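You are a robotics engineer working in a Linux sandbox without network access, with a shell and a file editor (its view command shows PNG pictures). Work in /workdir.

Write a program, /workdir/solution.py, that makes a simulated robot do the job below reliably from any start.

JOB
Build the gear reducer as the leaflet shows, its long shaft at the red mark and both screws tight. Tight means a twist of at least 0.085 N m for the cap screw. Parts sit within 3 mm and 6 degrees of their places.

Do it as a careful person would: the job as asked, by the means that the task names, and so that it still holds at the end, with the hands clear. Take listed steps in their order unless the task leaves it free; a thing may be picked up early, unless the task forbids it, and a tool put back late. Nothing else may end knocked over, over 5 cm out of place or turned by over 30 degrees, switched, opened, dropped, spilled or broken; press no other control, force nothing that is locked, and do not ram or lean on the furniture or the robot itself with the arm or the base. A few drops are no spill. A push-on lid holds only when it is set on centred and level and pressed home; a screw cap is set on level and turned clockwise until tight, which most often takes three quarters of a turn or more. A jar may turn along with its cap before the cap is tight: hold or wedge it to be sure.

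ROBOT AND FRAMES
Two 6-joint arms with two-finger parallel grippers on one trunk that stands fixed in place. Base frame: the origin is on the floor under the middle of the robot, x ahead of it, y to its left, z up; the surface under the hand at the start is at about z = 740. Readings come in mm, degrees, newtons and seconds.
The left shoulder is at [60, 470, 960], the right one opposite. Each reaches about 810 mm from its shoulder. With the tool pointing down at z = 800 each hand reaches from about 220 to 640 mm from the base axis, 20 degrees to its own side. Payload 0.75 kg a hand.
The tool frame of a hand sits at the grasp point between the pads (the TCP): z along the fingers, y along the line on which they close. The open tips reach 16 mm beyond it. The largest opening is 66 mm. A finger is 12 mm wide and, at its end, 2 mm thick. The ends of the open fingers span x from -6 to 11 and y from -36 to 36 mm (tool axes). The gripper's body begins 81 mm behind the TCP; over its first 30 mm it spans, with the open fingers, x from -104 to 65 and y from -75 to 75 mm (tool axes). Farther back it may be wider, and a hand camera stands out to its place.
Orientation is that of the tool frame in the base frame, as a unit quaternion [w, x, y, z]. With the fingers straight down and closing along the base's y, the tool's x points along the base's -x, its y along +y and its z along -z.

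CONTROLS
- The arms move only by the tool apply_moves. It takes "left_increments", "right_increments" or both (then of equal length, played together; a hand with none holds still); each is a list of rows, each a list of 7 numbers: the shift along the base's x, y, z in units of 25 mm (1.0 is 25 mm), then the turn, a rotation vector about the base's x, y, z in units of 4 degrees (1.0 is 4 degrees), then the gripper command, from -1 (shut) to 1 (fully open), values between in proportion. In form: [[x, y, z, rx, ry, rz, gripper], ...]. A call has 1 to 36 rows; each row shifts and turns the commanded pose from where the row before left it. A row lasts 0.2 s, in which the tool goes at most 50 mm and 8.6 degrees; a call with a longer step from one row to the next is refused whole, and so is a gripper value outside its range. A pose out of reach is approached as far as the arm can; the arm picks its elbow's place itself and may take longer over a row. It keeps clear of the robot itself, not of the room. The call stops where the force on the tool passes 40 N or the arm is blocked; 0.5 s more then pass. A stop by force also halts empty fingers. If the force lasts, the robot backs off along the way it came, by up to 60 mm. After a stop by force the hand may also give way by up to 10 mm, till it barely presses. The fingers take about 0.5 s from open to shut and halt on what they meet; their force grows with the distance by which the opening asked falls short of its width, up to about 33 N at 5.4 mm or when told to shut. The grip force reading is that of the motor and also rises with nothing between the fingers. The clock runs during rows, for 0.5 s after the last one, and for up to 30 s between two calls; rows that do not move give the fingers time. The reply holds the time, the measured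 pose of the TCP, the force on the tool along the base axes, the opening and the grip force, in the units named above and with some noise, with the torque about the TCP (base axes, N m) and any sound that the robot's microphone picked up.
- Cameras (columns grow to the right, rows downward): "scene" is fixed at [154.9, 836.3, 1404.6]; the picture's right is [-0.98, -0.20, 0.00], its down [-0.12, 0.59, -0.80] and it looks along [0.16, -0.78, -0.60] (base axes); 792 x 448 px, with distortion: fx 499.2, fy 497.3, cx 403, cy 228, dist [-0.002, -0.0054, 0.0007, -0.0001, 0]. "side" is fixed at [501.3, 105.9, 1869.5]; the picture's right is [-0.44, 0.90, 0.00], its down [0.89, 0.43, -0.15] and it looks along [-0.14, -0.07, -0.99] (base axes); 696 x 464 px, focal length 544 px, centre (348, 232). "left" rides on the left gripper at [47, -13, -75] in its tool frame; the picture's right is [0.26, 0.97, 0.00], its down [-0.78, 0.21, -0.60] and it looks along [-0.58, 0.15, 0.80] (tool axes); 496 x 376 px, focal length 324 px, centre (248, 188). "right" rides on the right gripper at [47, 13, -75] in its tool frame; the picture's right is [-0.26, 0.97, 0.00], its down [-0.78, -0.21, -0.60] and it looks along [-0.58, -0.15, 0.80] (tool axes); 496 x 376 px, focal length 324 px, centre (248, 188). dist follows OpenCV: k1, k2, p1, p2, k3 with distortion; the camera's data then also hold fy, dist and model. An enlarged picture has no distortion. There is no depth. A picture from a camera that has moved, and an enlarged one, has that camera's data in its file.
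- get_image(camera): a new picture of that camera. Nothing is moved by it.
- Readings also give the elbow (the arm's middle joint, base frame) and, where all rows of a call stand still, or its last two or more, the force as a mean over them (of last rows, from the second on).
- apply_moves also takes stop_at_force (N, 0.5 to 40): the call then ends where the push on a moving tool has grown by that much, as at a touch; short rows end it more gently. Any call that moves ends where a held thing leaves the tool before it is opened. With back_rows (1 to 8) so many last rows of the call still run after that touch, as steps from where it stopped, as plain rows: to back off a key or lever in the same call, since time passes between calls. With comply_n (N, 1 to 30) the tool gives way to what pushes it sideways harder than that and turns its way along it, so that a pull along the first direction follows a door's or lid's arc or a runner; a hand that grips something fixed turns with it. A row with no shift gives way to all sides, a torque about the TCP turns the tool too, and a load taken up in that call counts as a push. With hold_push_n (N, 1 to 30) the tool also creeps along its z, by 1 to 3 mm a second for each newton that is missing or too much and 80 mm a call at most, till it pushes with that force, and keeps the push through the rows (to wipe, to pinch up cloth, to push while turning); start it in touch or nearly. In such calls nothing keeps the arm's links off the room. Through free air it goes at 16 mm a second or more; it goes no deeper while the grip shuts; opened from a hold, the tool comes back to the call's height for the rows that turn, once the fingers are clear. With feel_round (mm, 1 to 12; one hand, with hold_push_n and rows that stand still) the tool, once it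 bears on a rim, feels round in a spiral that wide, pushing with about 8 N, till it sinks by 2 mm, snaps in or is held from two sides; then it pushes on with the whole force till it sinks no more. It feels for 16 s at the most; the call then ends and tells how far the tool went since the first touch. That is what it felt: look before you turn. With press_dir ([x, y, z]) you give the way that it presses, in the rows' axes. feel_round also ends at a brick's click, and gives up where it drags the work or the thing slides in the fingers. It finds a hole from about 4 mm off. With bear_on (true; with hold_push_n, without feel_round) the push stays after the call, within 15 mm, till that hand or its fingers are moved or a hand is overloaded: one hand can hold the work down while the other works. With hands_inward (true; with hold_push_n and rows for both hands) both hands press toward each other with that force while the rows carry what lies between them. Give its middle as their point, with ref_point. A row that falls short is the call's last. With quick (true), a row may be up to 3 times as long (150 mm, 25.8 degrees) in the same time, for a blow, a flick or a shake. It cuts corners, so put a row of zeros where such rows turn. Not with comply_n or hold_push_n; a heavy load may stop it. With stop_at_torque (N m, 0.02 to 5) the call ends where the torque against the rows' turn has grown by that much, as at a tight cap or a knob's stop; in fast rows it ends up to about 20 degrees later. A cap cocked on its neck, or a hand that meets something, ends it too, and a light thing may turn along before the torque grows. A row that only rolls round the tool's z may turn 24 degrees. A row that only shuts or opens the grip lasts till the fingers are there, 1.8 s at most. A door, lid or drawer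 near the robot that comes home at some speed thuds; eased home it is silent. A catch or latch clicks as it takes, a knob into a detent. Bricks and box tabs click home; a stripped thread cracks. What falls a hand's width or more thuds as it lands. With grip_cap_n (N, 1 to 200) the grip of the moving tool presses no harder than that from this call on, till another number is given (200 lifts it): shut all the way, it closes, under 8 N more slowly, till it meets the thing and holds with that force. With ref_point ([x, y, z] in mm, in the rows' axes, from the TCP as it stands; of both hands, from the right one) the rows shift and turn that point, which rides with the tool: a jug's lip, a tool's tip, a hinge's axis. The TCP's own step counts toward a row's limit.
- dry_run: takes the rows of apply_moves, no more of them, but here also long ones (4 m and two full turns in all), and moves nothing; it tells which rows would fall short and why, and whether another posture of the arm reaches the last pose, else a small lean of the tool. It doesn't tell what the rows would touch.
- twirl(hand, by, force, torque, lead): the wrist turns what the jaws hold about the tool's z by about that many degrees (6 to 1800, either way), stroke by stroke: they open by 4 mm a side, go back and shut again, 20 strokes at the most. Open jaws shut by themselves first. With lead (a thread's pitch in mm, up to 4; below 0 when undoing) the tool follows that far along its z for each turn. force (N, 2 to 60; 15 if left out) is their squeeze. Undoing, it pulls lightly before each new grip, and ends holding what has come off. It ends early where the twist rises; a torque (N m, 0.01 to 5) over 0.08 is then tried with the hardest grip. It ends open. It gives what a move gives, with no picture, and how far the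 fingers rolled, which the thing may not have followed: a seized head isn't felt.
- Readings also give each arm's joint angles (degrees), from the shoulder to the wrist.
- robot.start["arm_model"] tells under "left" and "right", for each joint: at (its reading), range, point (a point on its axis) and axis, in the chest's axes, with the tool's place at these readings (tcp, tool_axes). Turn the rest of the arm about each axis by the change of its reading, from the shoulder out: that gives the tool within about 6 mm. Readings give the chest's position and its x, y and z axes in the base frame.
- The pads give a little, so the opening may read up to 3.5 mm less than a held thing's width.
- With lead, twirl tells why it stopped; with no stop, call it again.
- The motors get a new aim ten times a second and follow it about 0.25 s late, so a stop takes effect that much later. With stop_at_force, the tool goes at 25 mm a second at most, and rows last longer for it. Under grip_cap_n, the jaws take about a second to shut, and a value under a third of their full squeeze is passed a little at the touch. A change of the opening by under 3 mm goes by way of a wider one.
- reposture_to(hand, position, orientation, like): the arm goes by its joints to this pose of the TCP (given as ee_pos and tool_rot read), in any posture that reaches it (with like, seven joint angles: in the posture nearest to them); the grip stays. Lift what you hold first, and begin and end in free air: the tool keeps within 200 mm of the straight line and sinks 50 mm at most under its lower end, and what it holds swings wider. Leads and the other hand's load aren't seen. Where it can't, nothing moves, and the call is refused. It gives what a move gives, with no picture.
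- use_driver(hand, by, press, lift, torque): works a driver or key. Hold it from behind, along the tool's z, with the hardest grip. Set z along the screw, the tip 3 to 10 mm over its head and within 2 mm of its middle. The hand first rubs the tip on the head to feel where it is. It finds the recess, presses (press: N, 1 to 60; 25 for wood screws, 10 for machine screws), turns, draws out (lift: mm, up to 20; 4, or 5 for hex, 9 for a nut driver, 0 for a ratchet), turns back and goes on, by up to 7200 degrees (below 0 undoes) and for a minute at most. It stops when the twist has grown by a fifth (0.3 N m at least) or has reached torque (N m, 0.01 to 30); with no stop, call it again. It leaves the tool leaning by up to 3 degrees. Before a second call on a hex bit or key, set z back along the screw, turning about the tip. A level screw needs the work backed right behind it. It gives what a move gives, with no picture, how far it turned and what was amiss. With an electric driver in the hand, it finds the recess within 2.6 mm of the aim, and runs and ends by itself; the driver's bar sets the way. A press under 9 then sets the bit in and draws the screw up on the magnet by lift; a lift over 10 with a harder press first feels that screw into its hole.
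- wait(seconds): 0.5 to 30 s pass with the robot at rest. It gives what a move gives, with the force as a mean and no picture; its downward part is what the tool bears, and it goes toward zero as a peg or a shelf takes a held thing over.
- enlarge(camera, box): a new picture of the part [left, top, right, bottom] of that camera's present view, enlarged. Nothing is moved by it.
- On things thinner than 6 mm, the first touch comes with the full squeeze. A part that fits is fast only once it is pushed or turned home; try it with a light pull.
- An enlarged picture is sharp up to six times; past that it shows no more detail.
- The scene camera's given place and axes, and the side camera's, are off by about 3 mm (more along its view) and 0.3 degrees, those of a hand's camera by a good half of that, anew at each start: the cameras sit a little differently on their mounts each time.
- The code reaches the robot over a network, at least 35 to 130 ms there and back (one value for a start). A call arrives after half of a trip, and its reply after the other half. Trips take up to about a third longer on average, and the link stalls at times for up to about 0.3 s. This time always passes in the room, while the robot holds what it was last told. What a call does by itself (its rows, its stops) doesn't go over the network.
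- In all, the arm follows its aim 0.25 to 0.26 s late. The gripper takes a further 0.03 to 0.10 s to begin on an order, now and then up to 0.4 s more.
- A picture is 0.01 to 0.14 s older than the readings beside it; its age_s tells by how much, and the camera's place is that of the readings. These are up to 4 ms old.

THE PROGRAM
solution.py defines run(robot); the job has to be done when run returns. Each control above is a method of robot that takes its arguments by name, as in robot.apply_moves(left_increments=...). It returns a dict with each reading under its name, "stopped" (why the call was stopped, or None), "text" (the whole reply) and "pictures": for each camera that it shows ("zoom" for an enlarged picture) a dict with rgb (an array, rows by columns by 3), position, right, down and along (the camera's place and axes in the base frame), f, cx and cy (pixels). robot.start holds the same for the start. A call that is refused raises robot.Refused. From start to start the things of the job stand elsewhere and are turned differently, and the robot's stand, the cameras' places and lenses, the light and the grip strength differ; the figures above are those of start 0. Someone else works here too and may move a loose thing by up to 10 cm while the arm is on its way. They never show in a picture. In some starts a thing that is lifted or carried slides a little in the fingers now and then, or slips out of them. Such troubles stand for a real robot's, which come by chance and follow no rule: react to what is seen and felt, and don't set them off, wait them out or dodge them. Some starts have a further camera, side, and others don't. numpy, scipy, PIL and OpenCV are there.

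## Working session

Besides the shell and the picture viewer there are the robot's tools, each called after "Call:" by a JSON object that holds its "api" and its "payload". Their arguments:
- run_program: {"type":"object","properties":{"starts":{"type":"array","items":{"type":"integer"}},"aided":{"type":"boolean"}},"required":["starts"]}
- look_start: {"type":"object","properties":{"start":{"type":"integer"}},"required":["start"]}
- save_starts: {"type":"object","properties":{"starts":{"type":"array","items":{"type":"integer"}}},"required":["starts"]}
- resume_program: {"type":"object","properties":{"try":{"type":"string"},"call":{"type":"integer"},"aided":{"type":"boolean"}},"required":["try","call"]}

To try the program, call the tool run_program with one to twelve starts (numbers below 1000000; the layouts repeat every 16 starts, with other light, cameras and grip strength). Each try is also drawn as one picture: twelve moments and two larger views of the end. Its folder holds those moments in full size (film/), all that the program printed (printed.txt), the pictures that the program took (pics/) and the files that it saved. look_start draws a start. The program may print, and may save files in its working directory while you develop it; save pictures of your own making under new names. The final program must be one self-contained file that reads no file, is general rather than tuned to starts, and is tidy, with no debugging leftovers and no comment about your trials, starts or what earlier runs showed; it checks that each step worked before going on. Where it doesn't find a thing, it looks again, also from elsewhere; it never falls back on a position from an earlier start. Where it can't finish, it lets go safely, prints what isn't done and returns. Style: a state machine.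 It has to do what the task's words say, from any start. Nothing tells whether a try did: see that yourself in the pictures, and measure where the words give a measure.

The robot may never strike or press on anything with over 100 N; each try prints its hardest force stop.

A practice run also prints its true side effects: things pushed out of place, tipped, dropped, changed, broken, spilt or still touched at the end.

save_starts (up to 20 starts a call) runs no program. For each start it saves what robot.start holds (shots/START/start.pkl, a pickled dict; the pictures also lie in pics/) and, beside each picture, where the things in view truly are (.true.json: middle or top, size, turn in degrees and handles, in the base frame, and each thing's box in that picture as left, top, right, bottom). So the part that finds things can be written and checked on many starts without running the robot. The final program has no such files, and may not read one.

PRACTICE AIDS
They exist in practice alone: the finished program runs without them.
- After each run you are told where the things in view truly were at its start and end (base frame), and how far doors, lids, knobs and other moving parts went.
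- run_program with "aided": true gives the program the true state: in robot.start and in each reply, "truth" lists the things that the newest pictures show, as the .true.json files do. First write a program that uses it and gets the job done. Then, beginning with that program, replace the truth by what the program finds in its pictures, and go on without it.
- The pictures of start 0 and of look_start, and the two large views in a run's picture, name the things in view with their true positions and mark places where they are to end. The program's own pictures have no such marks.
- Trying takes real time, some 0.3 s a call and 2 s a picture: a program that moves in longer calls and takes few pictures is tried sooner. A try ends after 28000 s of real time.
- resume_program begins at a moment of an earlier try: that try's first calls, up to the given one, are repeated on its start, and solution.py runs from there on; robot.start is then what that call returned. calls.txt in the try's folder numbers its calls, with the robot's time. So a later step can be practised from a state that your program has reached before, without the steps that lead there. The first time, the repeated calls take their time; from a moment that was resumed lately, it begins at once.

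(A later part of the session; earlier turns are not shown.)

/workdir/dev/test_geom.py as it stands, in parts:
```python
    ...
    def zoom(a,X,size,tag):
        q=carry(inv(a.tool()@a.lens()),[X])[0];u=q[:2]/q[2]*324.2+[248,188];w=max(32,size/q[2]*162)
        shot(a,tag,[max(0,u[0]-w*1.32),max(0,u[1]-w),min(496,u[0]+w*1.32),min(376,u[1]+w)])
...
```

```bash
cd /workdir; cat src/60_plan.py src/70_fitting.py
```

```text
# ---------------------------------------------------------------- the leaflet's steps, and how to hold things for them

class Step:
    """A shape's place on the base, and the catches at which it may hang on its way down.

    A catch is a level, the method of Fitting that gets past it, and the size of that method's steps."""

    def __init__(self, shape, along, level, catches, play=2.5, slop=2.8, yaw=0.0):
        self.shape, self.along, self.place = shape, along, upright([along, 0, level], yaw)
        self.catches = [(height - level, cure, size) for height, cure, size in catches]
        self.entry = self.catches[0][0]
        self.play = play  # it is let go at most this far above its place
        self.slop = slop  # and must then be seen at most this far above or below

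    def __str__(self):
        return "seating a %s, %+.0f mm along the base" % (self.shape.name, self.along)

    def mouths(self, assembly, height):
        """What it has to go into or over at that height above its place."""
        return [assembly.mouth(along, self.place[2, 3] + height) for along in (Base.seats if self.shape is BAR else [self.along])]

    def mates(self, assembly):
        """The seated things that it has to fit."""
        return [thing for _, thing in self.mouths(assembly, self.entry) + [(None, assembly.partner(self))] if thing]

    def pose(self, reducer):
        """The pose in which it is to be seated; a gear's bore has to match its shaft."""
        return reducer.pose @ self.place @ spin(yaw_of(self.mates(reducer.shape)[0].pose) if self.shape.bore else 0.0)

    def offset(self, reducer, height):
        """How far the mouths at that height lie off its place."""
        middle = np.mean([point for point, _ in self.mouths(reducer.shape, height)], 0)
        return reducer.pose[:2, :2] @ (middle[:2] - self.place[:2, 3])


class Tightening:
    def __init__(self, along):
        self.shape, self.along = SCREW, along

    def __str__(self):
        return "tightening the screw %+.0f mm along the base" % self.along


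def leaflet():
    first, middle, last = Base.seats
    housings = list(zip((BLUE_HOUSING, GREEN_HOUSING, BLUE_HOUSING), Base.seats))
    foot, lower, upper, posts, top = 24.0, 43.0, 65.0, Base.height, Base.height + BAR.height
    long, short, flats = (foot + LONG_SHAFT.height, "seek", 2), (foot + SHORT_SHAFT.height, "seek", 2), (foot + 64.5, "swing", 8)
    return ([Step(shape, x, Base.plate, [(18, "seek", 0.8)], 1.8, 1.7, 90) for shape, x in housings]
            + [Step(BEARING, x, 28, [(Base.plate + shape.height, "seek", 0.8)], 3.0, 2.2) for shape, x in housings]
            + [Step(shape, x, foot, [(40, "seek", 1.5)], slop=5)
               for shape, x in zip((LONG_SHAFT, SHORT_SHAFT, STEPPED_SHAFT), Base.seats)]
            + [Step(SMALL_GEAR, first, lower, [long, short, flats]),
               Step(LARGE_GEAR, middle, lower, [short, flats, (lower + 9, "mesh", 2)]),
               Step(SMALL_GEAR, middle, upper, [short, flats]),
               Step(LARGE_GEAR, last, upper, [short, flats, (upper + 9, "mesh", 2)]),
               Step(BAR, 0, posts, [long, short])]
            + [Step(SCREW, x, SCREW_SEAT + THREAD, [(top, "seek", 1.2), (posts, "seek", 1.5)], slop=5) for x in Base.posts]
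            + [Tightening(x) for x in Base.posts]
            + [Step(WHEEL, first, short[0], [(long[0] - 1, "swing", 35)])])


SCREW_SEAT = Base.height + BAR.height - SCREW.shank  # the level of a tight screw's tip
THREAD = 6.5  # how far a screw stands out when it rests on the start of its thread
PITCHES, HEADINGS = np.arange(-35, 61, 5.0), np.arange(0, 360, 10.0)
GAP, RELEASE_GAP = 7.0, 4.0  # between each open finger and the thing
HOVER = 18.0  # how far over the first catch a held thing is lined up
HAND_OVER = 3.0  # what setting a thing down and taking it again adds to the strain of a plan


def hand_on(shape, T, heading, pitch):
    """The tool on a thing at T; the heading counts from the thing's own turn."""
    return T @ hand_pose(np.array([0, 0, shape.pinch]), heading, pitch)


def overhang(thing):
    """How far a thing rises above the point at which it is gripped."""
    return surroundings(thing, 0)[:, 2].max() - carry(thing.pose, [[0, 0, thing.shape.pinch]])[0, 2]


def every_grip(shape, T):
    """The tool poses on a thing at T, by pitch (rows) and heading."""
    pitch, heading = np.meshgrid(PITCHES, HEADINGS, indexing="ij")
    return hand_on(shape, T, heading, pitch)


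def strain(arm, tools, rise):
    """How awkward it is for the arm to be at the tool poses, and up to rise above them; infinite out of reach."""
    ease = np.minimum(arm.ease(tools), arm.ease(shift(z=rise) @ tools))
    turned = tools @ pose(DOWN)
    askew = wrap(yaw_of(turned) - arm.bearing(tools[..., :3, 3]))
    return np.where(ease > 0, (tilt_of(turned) / 25) ** 2 + (askew / 80) ** 2 + np.maximum(0, 2 - ease / 10) ** 2, np.inf)


def awkwardness(bench, arm, tools, rise, points, without=None):
    """The strain, and more where the points of the hand have little room or something has gone wrong before."""
    costs = strain(arm, tools, rise)
    for mishap in bench.mishaps:
        apart = to_twist((inv(mishap) @ tools).reshape(-1, 4, 4)) / [20, 20, 30, 25, 25, 25]
        costs += 3 * np.exp(-(apart ** 2).sum(1)).reshape(costs.shape)
    usable = np.isfinite(costs)
    room = bench.clearance(tools[usable], points, 9, without)
    costs[usable] += np.where(room < 0.7, np.inf, (3 - room / 3) ** 2 / 2)
    return costs


def taking(bench, arm, thing):
    shape = thing.shape
    costs = awkwardness(bench, arm, every_grip(shape, thing.pose), 35, hand_points(shape.width + 2 * GAP))
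    level = np.abs(every_grip(shape, thing.pose)[..., 2, 1]) < 0.2
    return np.where(level & ((HEADINGS % shape.grips == 0) | (not is_upright(thing.pose))), costs, np.inf)


def putting(bench, arm, step, tools):
    """The awkwardness of tool poses at a step's place; their last axis goes once round it."""
    costs = awkwardness(bench, arm, tools, step.entry + HOVER, hand_points(step.shape.width + 2 * RELEASE_GAP, False))
    swing = int(max(size for _, _, size in step.catches) // 8)
    return costs + sum(2.0 * np.isinf(np.roll(costs, k, -1)) for k in range(-swing, swing + 1))


def setting_down(bench, arm, shape, tools, without=None):
    return awkwardness(bench, arm, tools, 35, hand_points(shape.width + 2 * GAP), without)


def pair(shape, take, put):
    """The best way to take and to put at one pitch: its cost, the pitch's row and the two headings' columns."""
    total = np.where((HEADINGS[:, None] - HEADINGS) % shape.fits == 0, take[:, :, None] + put[:, None, :], np.inf)
    return (total.min(), *np.unravel_index(total.argmin(), total.shape))


def outside(spots, points):
    """How far, seen from above, the spots lie outside the hull of the points."""
    outline = ConvexHull(points[:, :2]).equations
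    return (spots[..., :2] @ outline[:, :2].T + outline[:, 2]).max(-1)


def room_at(bench, shape, spots, without=None):
    return np.min([outside(spots, carry(T, solid.corners)) for T, solid in bench.bodies(without)], 0) - min(shape.radius, 45)


def free_spots(bench, shape, without=None):
    """Places on the table with room for the shape, and what the lack of more room costs at each."""
    spots = np.column_stack(grid(np.arange(200, 700, 25), np.arange(-600, 601, 25), [bench.table]))
    spots = spots[outside(spots, bench.area) < -min(shape.radius, 45) / 3]
    room = room_at(bench, shape, spots, without)
    return spots[room > 12], (np.maximum(0, 70 - room[room > 12]) / 30) ** 2


def likely_spots(spots, costs, count):
    """The cheapest spots that lie some way from each other."""
    chosen = []
    for k in np.argsort(costs)[:np.isfinite(costs).sum()]:
        if len(chosen) < count and all(norm(spots[k] - other) > 60 for other in chosen):
            chosen.append(spots[k])
    return chosen


class Leg:
    """An arm takes a thing with a grip, to its place or, where there is a spot, to that spot on the table."""

    def __init__(self, cost, arm, thing, row, column, spot=None):
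        self.cost, self.arm, self.thing, self.spot = cost, arm, thing, spot
        self.pitch, self.heading = PITCHES[row], HEADINGS[column]

    def tool(self):
        return hand_on(self.thing.shape, self.thing.pose, self.heading, self.pitch)


def legs_by_a_spot(bench, shape, thing, first, take, second, put):
    """Legs that bring the thing to where it can be taken again, by the second arm, and put in its place."""
    spots, costs = free_spots(bench, shape, thing)
    for arm, other_end in ((first, take), (second, put)):
        tools = hand_pose(spots[:, None] + [0, 0, shape.pinch], arm.bearing(spots)[:, None], PITCHES)
        costs = costs + (strain(arm, tools, 35) + other_end.min(1)).min(1)
    for spot in likely_spots(spots, costs, 3):
        down, up = (setting_down(bench, arm, shape, every_grip(shape, pose(p=spot)), thing) for arm in (first, second))
        for k in np.flatnonzero(HEADINGS < shape.fits):
            cost, row, column, _ = pair(shape, take, np.roll(down, -k, 1))
            cost += pair(shape, np.roll(up, -k, 1), put)[0] + HAND_OVER * (2 if shape is SCREW else 1)
            yield Leg(cost, first, thing, row, column, upright(spot, HEADINGS[k]))


def best_leg(bench, step):
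    """The next leg toward doing the step, or None; a thing that lies loose on the base is taken first."""
    shape, footprint = step.shape, surroundings(bench.reducer, 0)
    things = [thing for thing in bench.all_of(shape) if outside(middle_of(thing), footprint) < 0] or bench.all_of(shape)
    puts = {arm: putting(bench, arm, step, every_grip(shape, step.pose(bench.reducer))) for arm in bench.arms}
    takes = {(arm, thing): taking(bench, arm, thing) for arm in bench.arms for thing in things}
    legs = []
    for (arm, thing), take in takes.items():
        cost, row, column, _ = pair(shape, take, puts[arm])
        legs.append(Leg(cost, arm, thing, row, column))
    first, thing = min(takes, key=lambda key: takes[key].min())
    second = min(puts, key=lambda arm: puts[arm].min())
    if shape is not BAR and takes[first, thing].min() + puts[second].min() + HAND_OVER < min(leg.cost for leg in legs):
        legs += legs_by_a_spot(bench, shape, thing, first, takes[first, thing], second, puts[second])
    return min((leg for leg in legs if np.isfinite(leg.cost)), key=lambda leg: leg.cost, default=None)


def aim_at_place(bench, arm, step):
    """The turn about the vertical with which the arm had best seat its load, or None if it can't."""
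    costs = putting(bench, arm, step, step.pose(bench.reducer) @ spin(HEADINGS) @ inv(arm.in_hand))
    costs[HEADINGS % step.shape.fits > 0] = np.inf
    return HEADINGS[costs.argmin()] if np.isfinite(costs.min()) else None


def aim_at_table(bench, arm, spot=None):
    """The pose in which the arm had best set its load down, on the spot if it can; or None."""
    shape = arm.load
    spots, costs = free_spots(bench, shape)
    costs = costs + strain(arm, upright(spots[:, None], HEADINGS[::3]) @ inv(arm.in_hand), 35).min(1)
    choices = [upright(point, HEADINGS) for point in likely_spots(spots, costs, 4)]
    if spot is not None:
        choices.insert(0, spot @ spin(HEADINGS[HEADINGS % shape.fits == 0]))
    for poses in choices:
        costs = awkwardness(bench, arm, poses @ inv(arm.in_hand), 35, hand_points(shape.width + 2 * RELEASE_GAP, False))
        if np.isfinite(costs.min()):
            return poses[costs.argmin()]
    return None


def vantage(bench, arm, tool, point, mates=()):
    """A pose near the tool's, with the load above all of the reducer, from which the mates and much round the point show."""
    reducer = bench.reducer
    ahead = np.r_[unit(yaw_of(tool @ pose(DOWN))), 0]
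    lowest = carry(tool, bench.moving_points(arm))[:, 2].min()
    back, side, up = grid((0, 40, 80, 120), (-40, 0, 40), max(bench.table + 135 - lowest, 0) + np.array([0, 30]))
    tools = pose(p=np.outer(-back, ahead) + np.outer(side, np.cross([0, 0, 1], ahead)) + np.outer(up, [0, 0, 1])) @ tool
    points = carry(reducer.pose, own_edges(reducer.shape, carry(inv(reducer.pose), [(tools[0] @ arm.lens())[:3, 3]])[0])[:, :3])
    weights = np.where(norm(points[:, :2] - point[:2], axis=1) < 80, 1.0, 0.4)
    tops = [carry(reducer.pose @ thing.pose, [[0, 0, thing.shape.height - down] for down in (0, 15)]) for thing in mates]
    scores = 20 * np.minimum(arm.ease(tools) - 2, 0) - np.hypot(back, side) / 3 - up / 3
    scores += 5 * (bench.clearance(tools, bench.moving_points(arm), 12) - 12)
    for k, option in enumerate(tools):
        view = bench.view_from(arm, option)
        load = Thing(arm.load, option @ arm.in_hand).bodies() if arm.load else []
        seen, *shown = (view.inside(view.pixels(some)) & unhidden(some, view.T[:3, 3], view.screens + load, margin)
                        for some, margin in [(points, 1)] + [(top, 7) for top in tops])
        scores[k] += min(weights[seen].sum(), 140) + 25 * np.sum(shown)
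    return tools[scores.argmax()]


def stroke_plan(bench, head):
    """The arm, pitch and headings (from, to) with which a screw's head is best turned; None if no arm reaches it."""
    options = []
    for arm in bench.arms:
        for pitch in np.arange(0, 56, 5.0):
            headings = arm.bearing(head) + np.arange(-140, 141, 5.0)
            tools = hand_pose(head, headings, pitch)
            fine = np.isfinite(strain(arm, tools, 12))
            fine[fine] = bench.clearance(tools[fine], hand_points(SCREW.width + 2 * RELEASE_GAP, False), 5) > 2
            ends = np.flatnonzero(np.diff(np.r_[0, fine, 0])).reshape(-1, 2)
            options += [(headings[b - 1] - headings[a] - 1.5 * pitch, arm, pitch, headings[b - 1], headings[a])
                        for a, b in ends if b - a > 4]
    return max(options, key=lambda option: option[0])[1:] if options else None


# ---------------------------------------------------------------- fitting a held thing into its place

DIPS = 12  # at one catch


class Fitting:
    """Takes what the arm holds down to its place, the pose P, past the catches of the step."""

    def __init__(self, bench, arm, step, P):
        self.bench, self.arm, self.step, self.P = bench, arm, step, P
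        self.offset = step.offset(bench.reducer, step.entry)  # of the mouth that it goes for
        self.trim = np.zeros(2)  # what seeking has added to that

    def miss(self):
        """How far the held thing is from its place."""
        return self.arm.held().pose[:3, 3] - self.P[:3, 3]

    def where(self): return np.r_[turn_of(self.arm.held().pose @ inv(self.P)), self.miss() - [*self.offset, 0]]  #dev
    def height(self):
        return self.miss()[2]

    def is_past(self, level):
        return self.height() < level - 2.2

    def tool_at(self, height):
        return shift(*(self.offset + self.trim), height) @ self.P @ inv(self.arm.in_hand)

    def move(self, height, speed):
        if self.arm.line(self.tool_at(height), speed, free=False):
            raise Jam("the %s was stopped on its way in" % self.step.shape.name)

    def dip(self, level, attempt=0):
        """Comes down on the catch from just above; tells whether the thing went past."""
        if attempt:
            self.move(level + 4.5, 4)
        if attempt % 3 == 2:
            sight_load(self.bench, self.arm)
        if self.height() > level + 6 or attempt:
            self.move(level + 3, 6)
        before = self.where()  #dev
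        self.move(level - 4 - attempt / 5, 2)
        say("   dip", attempt, level, self.trim, before, self.where(), self.arm.force())  #dev
        return self.is_past(level)

    def seek(self, level, capture):
        """Dips at one spot after another, each time where the mouth most likely is."""
        spots = capture * np.column_stack(grid(np.linspace(-3, 3, 25), np.linspace(-3, 3, 25)))
        chance, drifts = np.exp(-0.5 * (norm(spots, axis=1) / capture) ** 2), []
        for attempt in range(DIPS):
            if self.dip(level, attempt):
                return
            landed = self.miss()[:2] - self.offset
            drifts.append(landed - self.trim)
            chance *= 1 - 0.8 * np.exp(-(norm(spots - landed, axis=1) / capture) ** 2)
            self.trim = np.clip(spots[chance.argmax()] - np.sum(drifts[-4:], 0) / (len(drifts[-4:]) + 0.5), -7, 7)

    def room_to_turn(self, level):
        """How far the hand can swing round the thing, clockwise (negative) and the other way."""
        ends = []
        for turns in np.outer([-1, 1], np.arange(0, 76, 5.0)):
            tools = about(self.P[:3, 3], spin(turns)) @ self.tool_at(level)
            room = self.bench.clearance(tools, hand_points(self.step.shape.width, False), 10)
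            fine = (self.arm.ease(tools) > 0) & (room > min(3, room[0] - 0.5))
            ends.append(turns[max(np.argmin(np.r_[fine, False]) - 1, 0)])
        return ends

    def swing(self, level, angle):
        """Turns the thing to and fro under a light push, farther each time, till it drops over the flats."""
        if self.dip(level):
            return
        for attempt, wanted in enumerate(angle * np.array([1, -2, 4, -8, 8, -8])):
            turn = np.clip(wanted, *self.room_to_turn(level))
            self.arm.press(about(self.arm.held().pose[:3, 3], spin(np.linspace(0, turn, 5 + int(abs(turn) / 4)))), 3)
            self.P = self.P @ spin(yaw_of(inv(self.P) @ self.arm.held().pose))
            say("   swung", turn, self.where(), self.arm.reply["stopped"])  #dev
            if self.is_past(level):
                return
            if attempt:
                self.trim = 1.5 * unit(137.0 * attempt) * (attempt > 1)
                if self.dip(level, attempt):
                    return

    def mesh(self, level, angle):
        """Turns the gear, with its shaft, till its teeth stand over the gaps of its partner's."""
        reducer, shape = self.bench.reducer, self.step.shape
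        partner = reducer.shape.partner(self.step)
        gap = shape.period / 2 - yaw_of(partner.pose) * shape.period / partner.shape.period
        gap += np.degrees(((inv(reducer.pose) @ self.arm.held().pose)[1, 3] - partner.pose[1, 3]) / shape.radius)
        meshing = self.P @ spin(wrap(gap - yaw_of(inv(reducer.pose) @ self.P), shape.period))
        self.offset = self.miss()[:2] + 1.5 * reducer.pose[:2, 0]
        for attempt, turn in enumerate(angle * np.array([0, 1, -1, 2, -2, 0.5, -0.5, 1.5, -1.5, 0])):
            if self.height() < level + 2:
                self.move(level + 3, 4)
            self.P = meshing @ spin(turn)
            if self.dip(level, attempt):
                break
        self.offset = self.offset - 1.5 * reducer.pose[:2, 0]

    def push_home(self):
        stalls = 0
        while self.height() > self.step.play and stalls < 3:
            before = self.height()
            self.move(max(before - 9, -2.5), 4)
            say("   down", self.where(), self.arm.force())  #dev
            if self.height() > max(before - 1.5, self.step.play):
                stalls += 1
                if stalls == 2:
                    self.arm.press([np.eye(4)] * 4, 5)
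                    say("   pushed", self.where(), self.arm.force())  #dev
                sight_load(self.bench, self.arm)

    def run(self):
        step = self.step
        self.arm.line(self.tool_at(step.entry + 5), 7)
        self.arm.settle(self.tool_at(step.entry + 2.5), 0.8)
        for level, cure, size in step.catches:
            if cure != "mesh":
                self.offset = step.offset(self.bench.reducer, level)
            if not self.is_past(level):
                getattr(self, cure)(level, size)
            if not self.is_past(level):
                raise Jam("the %s hangs %.0f mm above its place" % (step.shape.name, self.height()))
        self.push_home()
```

```bash
cd /workdir; cat src/80_job.py
```

```text
# ---------------------------------------------------------------- the job, as a state machine

SETBACKS_PER_STEP = 14
JAMS_PER_GRIP = 4
TIGHT = 0.1  # N m; a little more than the job asks
STROKE_OPENING = 19.0


def spread_out(arm, tools, count):
    """Some of the tool poses that differ much in the arm's posture, in the order of a short tour."""
    postures = arm.joints(tools) * [2, 2, 2, 1, 1, 0.6]
    apart = norm(postures[:, None] - postures, axis=2)
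    chosen = [tools[:, 2, 3].argmax()]
    while len(chosen) < min(count, len(tools)):
        chosen.append(apart[:, chosen].min(1).argmax())
    tour = [chosen.pop(0)]
    while chosen:
        tour.append(chosen.pop(apart[tour[-1], chosen].argmin()))
    return tools[tour]


class Job:
    """Each state is a method that does one thing, checks it and returns the next state. A setback leads to recover."""

    def __init__(self, robot):
        self.robot, self.bench = robot, Bench(robot)
        self.reducer = self.bench.reducer
        self.steps = leaflet()  # those that are still to be done
        self.arm = self.bench.arms[0]
        self.leg = self.turn = self.placed = None
        self.trouble = self.lost_at = None
        self.calibrated = False
        self.setbacks = self.jams = 0

    def run(self):
        state = self.find_base
        while state:
            say("--", state.__name__, self.arm.side[0], self.steps and self.step.shape.name, "t", self.robot.t, "call", self.robot.calls)  #dev
            try:
                state = state()
            except (Setback, self.robot.Refused) as trouble:
                self.trouble = trouble
                self.setbacks += 1
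                say("!!!!", repr(trouble))  #dev
                state = self.recover if self.setbacks <= SETBACKS_PER_STEP else self.give_up

    @property
    def step(self):
        return self.steps[0]

    def missing(self):
        """The shapes that are still needed and whose place isn't known."""
        needed = Counter(step.shape for step in self.steps if isinstance(step, Step))
        needed.subtract([thing.shape for thing in self.bench.things] + [self.arm.load])
        if not len(self.bench.area):
            stands = [shape for shape in (RACK, TOOL_BLOCK) if not self.bench.all_of(shape)]
            return [shape for shape in +needed if shape.paint != "odd"] + stands
        return list(+needed)

    def goal(self):
        """The pose in which the load is to be seated."""
        return self.step.pose(self.reducer) @ spin(self.turn)

    def step_done(self):
        self.steps.pop(0)
        self.setbacks = self.jams = 0
        return self.plan

    # ---- getting to know the bench

    def find_base(self):
        bench = self.bench

        def missing():
            return [] if self.reducer in bench.things else [BASE]

        for arm in bench.arms:
            if arm not in bench.fingers:
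                bench.measure_fingers(arm, self.robot.start["pictures"][arm.side])
            if missing():
                notice(bench, arm, missing)
        search(bench, missing, np.array([450.0, 0.0]))
        if missing():
            raise Setback("the base is nowhere to be seen")
        return self.calibrate

    def calibrate(self):
        """Looks at the base from several sides with each arm, to learn where the hands truly are."""
        bench, sightings, left_over = self.bench, [], np.inf
        for number, arm in enumerate(bench.arms):
            bench.make_way_for(arm)
            tools = bench.viewpoints(arm, self.reducer.pose[:3, 3] + [0, 0, 30], (250, 320, 400), (-10, 5, 20, 35),
                                     (-40, -20, 0, 20, 40), (-15, 0, 15), 40)
            seen = 0
            for tool in spread_out(arm, tools[tools[:, 2, 3] > bench.table + 170], 6):
                bench.travel(arm, tool)
                view = bench.look(arm, surroundings(self.reducer, 10 if seen > 1 else 45))
                match = fit(view, BASE, self.reducer.pose @ spin(np.arange(-6, 7, 3)), LOOSELY, 20 if seen > 1 else 60)
                for _ in range(2):
                    match = fit(view, BASE, match.pose, LOOSELY)
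                if match.quality > 0.55:
                    sightings.append((number, arm.joints(view.tool), inv(view.T) @ match.pose, match.weights([0.12] * 3 + [0.6] * 3)))
                    left_over, seen = bench.calibrate(sightings), seen + 1
                say("  calib", match.quality, match.count, left_over, show("calib", view, (BASE, match.pose, ())))  #dev
            if seen < 4 or left_over > 1.2:
                for other in bench.arms:
                    other.errors[:6] = other.errors[12:] = 0
                bench.things, bench.table = [], TABLE
                raise Setback("the pictures of the base don't agree")
        say("  errors", *[arm.errors for arm in bench.arms], bench.table, self.reducer.pose[:3, 3], yaw_of(self.reducer.pose))  #dev
        self.calibrated = True
        return self.take_stock

    def take_stock(self):
        bench = self.bench
        search(bench, self.missing, self.lost_at)
        self.lost_at = None
        if not len(bench.area) and (not self.missing() or self.setbacks):
            bench.area = np.vstack([thing.pose[:2, 3] for thing in bench.things] + [surroundings(self.reducer, 0)[:, :2]])
        say("  stock", [shape.name for shape in self.missing()])  #dev
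        if not len(bench.area) or self.step.shape in self.missing() and not bench.all_of(self.step.shape):
            raise Setback("not found: " + ", ".join(shape.name for shape in self.missing()))
        return self.plan

    # ---- fetching a part

    def plan(self):
        if not self.steps:
            return self.finish
        if isinstance(self.step, Tightening):
            return self.tighten
        if self.lost_at is not None or not len(self.bench.area) or not self.bench.all_of(self.step.shape):
            return self.take_stock
        self.leg = best_leg(self.bench, self.step)
        if not self.leg:
            raise Lost(self.step.shape, self.bench.all_of(self.step.shape)[0].pose[:3, 3], "can't be reached")
        say("===== leg", self.step.shape.name, self.leg.arm.side, self.leg.cost, "pitch", self.leg.pitch, self.leg.heading, self.leg.thing.pose[:3, 3], self.leg.spot is not None and self.leg.spot[:2, 3])  #dev
        self.arm, self.jams = self.leg.arm, 0
        return self.approach

    def approach(self):
        """Goes over the thing and looks whether it is still there."""
        bench, arm, leg, thing = self.bench, self.arm, self.leg, self.leg.thing
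        shape, before = thing.shape, thing.pose
        bench.make_way_for(arm)
        arm.grip = min(shape.width + 2 * GAP, MAX_OPENING)
        bench.travel(arm, shift(z=overhang(thing) + 25) @ leg.tool())
        inspect(bench, arm, thing)
        change = to_twist(inv(before) @ thing.pose)
        if is_upright(before):
            leg.heading -= change[2] - wrap(change[2], shape.grips)
            change[2] = wrap(change[2], shape.grips)
        if norm(change) > 8:
            self.setbacks += 1
            return self.plan
        return self.grasp

    def grasp(self):
        bench, arm, thing, tool = self.bench, self.arm, self.leg.thing, self.leg.tool()
        shape = thing.shape
        above = shift(z=overhang(thing) + 8) @ tool
        if norm(above[:3, 3] - arm.tool()[:3, 3]) > 40:
            bench.travel(arm, shift(z=17) @ above)
        arm.settle(above, 2.5)
        arm.line(tool, 10)
        arm.settle(tool, 1.2)
        miss = to_twist(inv(tool) @ arm.tool())  #dev
        arm.set_grip(0)
        say("  grasp", miss, arm.opening())  #dev
        bench.things.remove(thing)
        if not shape.width - 4.5 < arm.opening() < shape.width + 2:
            bench.mishaps.append(tool)
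            arm.set_grip(shape.width + 2 * GAP)
            arm.lift(overhang(thing) + 10, 6)
            raise Lost(shape, thing.pose[:3, 3], "wasn't caught")
        arm.load, arm.in_hand = shape, inv(arm.tool()) @ thing.pose
        arm.in_hand[1, 3] -= carry(arm.in_hand, [[0, 0, shape.pinch]])[0, 1]
        foot = thing.pose[:3, 3]
        clear = bench.support(foot + [0, 0, 200])
        if norm(carry(inv(self.reducer.pose @ self.step.place), [foot])[0, :2]) < 15:
            clear = max(clear, (self.reducer.pose @ self.step.place)[2, 3] + self.step.entry)
        if arm.lift(12, 4) or arm.lift(max(clear - foot[2], 18), 10):
            raise Setback("the %s doesn't come up" % shape.name)
        return self.present if self.leg.spot is None else self.set_down

    def set_down(self):
        """Stands the load on a free part of the table, to take it again with another grip or hand."""
        bench, arm, shape = self.bench, self.arm, self.arm.load
        for _ in range(4):
            P = aim_at_table(bench, arm, self.leg.spot)
            if P is None:
                raise Setback("there is no room for the " + shape.name)
            bench.travel(arm, shift(z=60) @ P @ inv(arm.in_hand))
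            sight_load(bench, arm)
            notice(bench, arm, self.missing)
            if room_at(bench, shape, P[:3, 3]) > 10 and np.isfinite(strain(arm, P @ inv(arm.in_hand), 0)):
                break
            self.leg.spot = None
        arm.line(shift(z=7) @ P @ inv(arm.in_hand), 10)
        sight_load(bench, arm)
        tool = P @ inv(arm.in_hand)
        arm.settle(shift(z=3) @ tool, 0.8)
        arm.line(shift(z=0.3) @ tool, 1.5)
        thing = self.let_go()
        say("  stood", to_twist(inv(P) @ thing.pose))  #dev
        thing.pose = upright([*thing.pose[:2, 3], bench.table], yaw_of(thing.pose))
        bench.things.append(thing)
        inspect(bench, arm, thing)
        return self.plan

    def let_go(self):
        """Opens the fingers and draws them off upward; gives the thing as it was held last."""
        arm, thing = self.arm, self.arm.held()
        arm.load = None
        arm.set_grip(thing.shape.width + 2 * RELEASE_GAP)
        arm.lift(8, 4)
        arm.grip = min(thing.shape.width + 2 * GAP, MAX_OPENING)
        arm.lift(overhang(thing) + 17, 10)
        return thing

    # ---- seating it

    def hover(self):
        step = self.step
        return shift(*step.offset(self.reducer, step.entry), step.entry + HOVER) @ self.goal() @ inv(self.arm.in_hand)

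    def entrance(self):
        return self.goal()[:3, 3] + [0, 0, self.step.entry]

    def present(self):
        """Brings the load high over the reducer, and looks whether that still stands where it did."""
        bench, arm = self.bench, self.arm
        self.turn = aim_at_place(bench, arm, self.step)
        if self.turn is None:
            return self.set_aside
        mates = self.step.mates(self.reducer.shape)
        bench.travel(arm, vantage(bench, arm, self.hover(), self.entrance(), mates))
        sight_load(bench, arm)
        if not sight_base(bench, arm, self.entrance(), wide=True):
            find_reducer(bench, arm)
        for mate in mates:
            sight_part(bench, arm, mate)
        return self.line_up

    def line_up(self):
        bench, arm = self.bench, self.arm
        self.turn = aim_at_place(bench, arm, self.step)
        if self.turn is None:
            return self.set_aside
        bench.travel(arm, self.hover())
        sight_load(bench, arm)
        sight_base(bench, arm, self.entrance())
        return self.insert

    def insert(self):
        bench, arm = self.bench, self.arm
        fitting = Fitting(bench, arm, self.step, self.goal())
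        fitting.run()
        sight_load(bench, arm)
        say("  inserted", fitting.where())  #dev
        if not fitting.is_past(self.step.catches[-1][0] + 1):
            raise Jam("the %s has slid in the fingers" % arm.load.name)
        return self.release

    def release(self):
        self.placed = self.let_go()
        return self.check

    def check(self):
        """Looks whether the thing sits in its place; if it doesn't, it counts as a loose thing again."""
        bench, thing = self.bench, self.placed
        if check_seated(bench, self.arm, self.step, thing):
            self.reducer.shape.things.append(Thing(thing.shape, inv(self.reducer.pose) @ thing.pose))
            return self.step_done()
        bench.things.append(thing)
        raise Setback("the %s doesn't sit in its place" % thing.shape.name)

    def set_aside(self):
        """Gives up the present grip."""
        self.setbacks += 1
        self.leg.spot = None
        return self.set_down

    # ---- the screws

    def tighten(self):
        """Turns a screw by its head, stroke by stroke, till it stays put against the torque that is asked for."""
        bench = self.bench
        screw = next(thing for thing in self.reducer.shape.things
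                     if thing.shape is SCREW and abs(thing.pose[0, 3] - self.step.along) < 9)

        def head():
            return carry(self.reducer.pose @ screw.pose, [[0, 0, SCREW.pinch]])[0]

        strokes = stroke_plan(bench, head())
        if not strokes:
            raise Setback("no hand reaches the screw")
        self.arm, pitch, first, last = strokes
        arm, headings = self.arm, np.linspace(first, last, 14)
        say("===== strokes", arm.side, pitch, first, last)  #dev
        bench.make_way_for(arm)
        arm.grip = STROKE_OPENING
        bench.travel(arm, vantage(bench, arm, hand_pose(head(), first, pitch), head()))
        if not sight_base(bench, arm, head(), wide=True):
            find_reducer(bench, arm)
        bench.travel(arm, hand_pose(head() + [0, 0, 15], first, pitch))
        sight_part(bench, arm, screw)
        arm.line(hand_pose(head() + [0, 0, 3], first, pitch), 7)
        turned = stops = 0
        while turned < 360 * (THREAD + 2.5) and stops < 3:
            sight_part(bench, arm, screw)
            arm.settle(hand_pose(head() + [0, 0, 0.7], first, pitch), 1.2)
            arm.set_grip(0)
            if arm.opening() < SCREW.width - 3:
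                raise Setback("the screw's head wasn't caught")
            sinking = np.outer(np.minimum((first - headings) / 360, max(screw.pose[2, 3] - SCREW_SEAT, 0)), [0, 0, 1])
            stopped = arm.follow(arm.joints(hand_pose(head() + [0, 0, 0.3] - sinking, headings, pitch))[1:], 45, 15,
                                 free=False, quick=True, stop_at_torque=TIGHT + 0.06 * stops)
            reached = last + wrap(yaw_of(arm.tool() @ pose(DOWN)) - last - (first - last) / 2) + (first - last) / 2
            turned, stops = turned + first - reached, stops + bool(stopped)
            say("  stroke", turned, first - reached, arm.opening(), arm.force(), arm.reply[arm.side + "_moment"], stopped)  #dev
            arm.set_grip(STROKE_OPENING)
            arm.follow(arm.joints(hand_pose(head() + [0, 0, 1.5], np.linspace(reached, first, 14), pitch))[1:], 45, 15, quick=True)
        arm.lift(25, 8)
        return self.step_done()

    # ---- trouble, and the end

    def recover(self):
        """Gets the hand clear, and goes on with the load if there is one."""
        arm, trouble = self.arm, self.trouble
        if isinstance(trouble, Lost):
            self.lost_at = trouble.point
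        if not self.calibrated:
            return self.find_base
        if not isinstance(trouble, Lost):
            self.bench.mishaps.append(arm.tool())
        if not arm.load:
            if arm.grip < 1:
                arm.set_grip(arm.opening() + 2 * GAP)
            arm.lift(40, 6)
            return self.plan
        if not isinstance(trouble, Jam):
            arm.lift(30, 6)
            return self.present if self.leg.spot is None and self.setbacks % 3 else self.set_aside
        arm.lift(6, 3, free=False)
        arm.lift(max(self.hover()[2, 3] - arm.tool()[2, 3], 10), 7)
        self.jams += 1
        return self.present if self.jams < JAMS_PER_GRIP else self.set_aside

    def give_up(self):
        print("Giving up:", self.trouble)
        try:
            if self.arm.load:
                self.leg.spot = None
                self.arm.lift(100, 7)
                self.set_down()
        except (Setback, self.robot.Refused) as trouble:
            print("While letting go:", trouble)
        return self.finish

    def finish(self):
        for arm in self.bench.arms:
            try:
                if not arm.load:
                    arm.set_grip(max(arm.grip, arm.opening() + 2 * GAP))
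                self.bench.park(arm)
            except (Setback, self.robot.Refused) as trouble:
                print("While drawing back:", trouble)
        if self.steps:
            return print("Not done:", self.step, "and", len(self.steps) - 1, "more")  #dev
            print("Not done:", "; ".join(map(str, self.steps)))
        else:
            print("The reducer is built and both screws are tight.")


def run(robot):
    robot = Counted(robot)  #dev
    return dev_run(Job(robot))  #dev
    Job(robot).run()
```

```bash
cd /workdir; ls runs runs/022* | head -60; cat dev/rp.py dev/lg.sh
```

```text
runs:
002_start0
003_start0
004_start0
005_start0
006_start0
007_start0
008_start0
009_start0
010_start0
011_start0
011_start4
011_start9
012_start3
012_start9
013_start0
014_start0
015_start32
015_start48
017_start0
017_start16
017_start32
017_start48
018_start112
018_start64
018_start65
018_start66
018_start67
018_start68
018_start69
018_start71
018_start73
018_start75
018_start80
018_start96
019_start128
019_start129
019_start130
019_start131
019_start132
019_start133
019_start135
019_start137
019_start138
019_start139
019_start140
019_start141
020_start0
020_start3
021_start0
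022_start144
022_start145
022_start146
022_start147
022_start148
022_start149
022_start151
022_start153
022_start154
022_start155
"""replay helpers: state(run, picture number) -> bench, arm, view, snap"""
exec(open('/workdir/dev/lib.py').read())
import functools
SHAPES={s.name:s for s in list(globals().values()) if isinstance(s,Shape)}
def folder(run): return sorted(glob.glob('/workdir/runs/'+str(run).replace(':','*_start') if ':' in str(run) else f'/workdir/runs/*_start{run}'))[-1]
@functools.lru_cache(40)
def log(run): return pickle.load(open(folder(run)+'/log.pkl','rb'))
def text(run): return [l.rstrip() for l in open(folder(run)+'/log.txt') if 'joints allow' not in l or '|' in l]
def picture(run,n):
    F=sorted([f for f in glob.glob(f'{folder(run)}/pics/*.png') if '/000_' not in f],key=lambda f:int(f.split('/')[-1].split('_')[0]));N=list(log(run)['snaps']);assert len(F)==len(N),(len(F),len(N));f=F[N.index(n)];d=json.load(open(f[:-4]+'.json'));d['rgb']=cv2.imread(f)[:,:,::-1].copy();return d
@functools.lru_cache(40)
def start_of(n): return pickle.load(open(f'/workdir/shots/{n%16}/start.pkl','rb'))
class FakeRobot:
    def __init__(s,n): s.start=start_of(n)
def state(run,n):
    S=log(run)['snaps'][n];b=Bench(FakeRobot(int(folder(run).split('start')[-1])));arm=b.arms[S['side']=='right'];arm.errors,arm.mount=S['errors'],S['mount']
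    b.table=S['table'];b.reducer.pose=S['base'].copy();b.things=[b.reducer if k=='base' else Thing(SHAPES[k],T.copy()) for k,T in S['things']];b.reducer.shape.things=[Thing(SHAPES[k],T.copy()) for k,T in S['seated']]
    pic=picture(run,n);tool=arm.at(arm.inverse(camera_pose(pic)@inv(arm.mount)));arm.opening=lambda:S['opening'];arm.tool=lambda:tool;arm.load=SHAPES.get(S['load']);arm.in_hand=S['in_hand']
    v=b.view_from(arm,tool,pic);b.look=lambda *a,**k:b.view_from(arm,tool,pic);return b,arm,v,S
def truth(S,word=''):
    T=S['truth'] or [];T=T['things'] if isinstance(T,dict) else T;return [t for t in T if word in t['name']]
VERB=[1]
def say(*a):
    if VERB[0]: print(*[round(float(x),2) if isinstance(x,(float,np.floating)) else x for x in a])
SHOWN=[]
def show(tag,v,*items): SHOWN.append((tag,v,items));return ''
snapshot=truth_near=lambda *a:''
def draw(run,n,plain=False,s=1.0):
    b,arm,v,S=state(run,n);im=cv2.resize((255*(v.rgb/255)**.8).astype(np.uint8),None,fx=s,fy=s,interpolation=cv2.INTER_CUBIC);tags=''
    for tag,items in S.get('shown',[]):
        tags+=' '+tag
        for name,asm,T in [] if plain else items:
            m=b.reducer.shape if asm else SHAPES[name];others=(arm.held().bodies() if arm.load else []) if asm else [] if tag not in('check','inspect') else b.reducer.bodies()
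            im=overlay(v,m,T,others,s,im)
    cv2.putText(im,f'{run} p{n}{tags}',(4,im.shape[0]-8),0,.55,(255,255,0),2);return im
#!/bin/bash
# lg.sh start  -> compact log
f=$(ls -d /workdir/runs/*_start$1 | tail -1)/log.txt
sed 's/\(left\|right\) joints allow a turn about the tool.s z of: \[[^]]*\]\( | \)\?//' $f | grep -v 'TEXT [0-9]* *$\|calib\|^-- \(approach\|grasp\|present\|line_up\|insert\|release\|check\|plan\)' | sed 's/stopped in row [0-9]* ([a-z]* hand): //; s/; the commanded pose is now the measured one//; s/it sank and bears again, or is held from two sides/SANK/'
```

View /workdir/start0/pics/000_side.png

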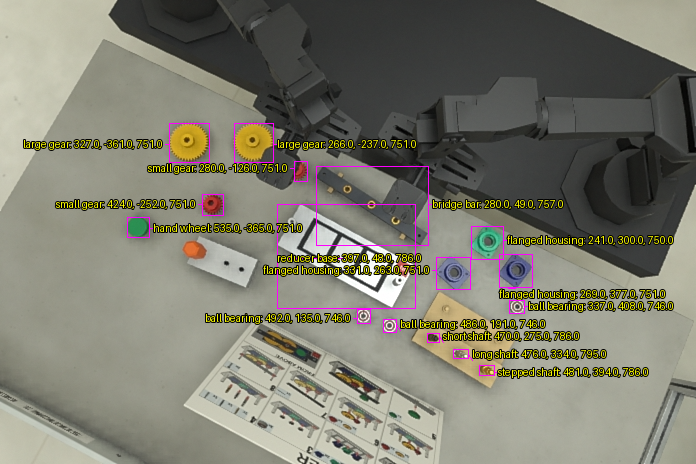

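```bash
cd /workdir; ls runs/002_start0/pics runs/003_start0/pics runs/004_start0/pics pics 2>/dev/null | head -80
```

```text
pics:

runs/002_start0/pics:
000_left.json
000_left.png
000_right.json
000_right.png
000_scene.json
000_scene.png
000_side.json
000_side.png
001_zoom.json
001_zoom.png
002_zoom.json
002_zoom.png
003_zoom.json
003_zoom.png
004_zoom.json
004_zoom.png
005_zoom.json
005_zoom.png
006_zoom.json
006_zoom.png
007_zoom.json
007_zoom.png

runs/003_start0/pics:
000_left.json
000_left.png
000_right.json
000_right.png
000_scene.json
000_scene.png
000_side.json
000_side.png
039_left.json
039_left.png
040_zoom.json
040_zoom.png
041_zoom.json
041_zoom.png
042_zoom.json
042_zoom.png
043_zoom.json
043_zoom.png
047_left.json
047_left.png
048_zoom.json
048_zoom.png
052_left.json
052_left.png
053_zoom.json
053_zoom.png
056_right.json
056_right.png
057_zoom.json
057_zoom.png

runs/004_start0/pics:
000_left.json
000_left.png
000_right.json
000_right.png
000_scene.json
000_scene.png
000_side.json
000_side.png
003_left.json
003_left.png
006_left.json
006_left.png
008_left.json
008_left.png
010_left.json
010_left.png
013_left.json
013_left.png
015_left.json
015_left.png
017_left.json
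```

```bash
cd /workdir; python3 - <<'P'
import cv2,glob,numpy as np
fs=sorted(glob.glob('runs/003_start0/pics/*zoom.png'))
print(fs,[cv2.imread(f).shape for f in fs])
ims=[cv2.imread(f)[::-1,::-1] for f in fs[:4]]
cv2.imwrite('/tmp/a.png',np.vstack([np.hstack(ims[:2]),np.hstack(ims[2:4])]))
P
```

```text
['runs/003_start0/pics/040_zoom.png', 'runs/003_start0/pics/041_zoom.png', 'runs/003_start0/pics/042_zoom.png', 'runs/003_start0/pics/043_zoom.png', 'runs/003_start0/pics/048_zoom.png', 'runs/003_start0/pics/053_zoom.png', 'runs/003_start0/pics/057_zoom.png'] [(376, 496, 3), (376, 496, 3), (376, 496, 3), (376, 496, 3), (376, 496, 3), (376, 496, 3), (376, 496, 3)]
```

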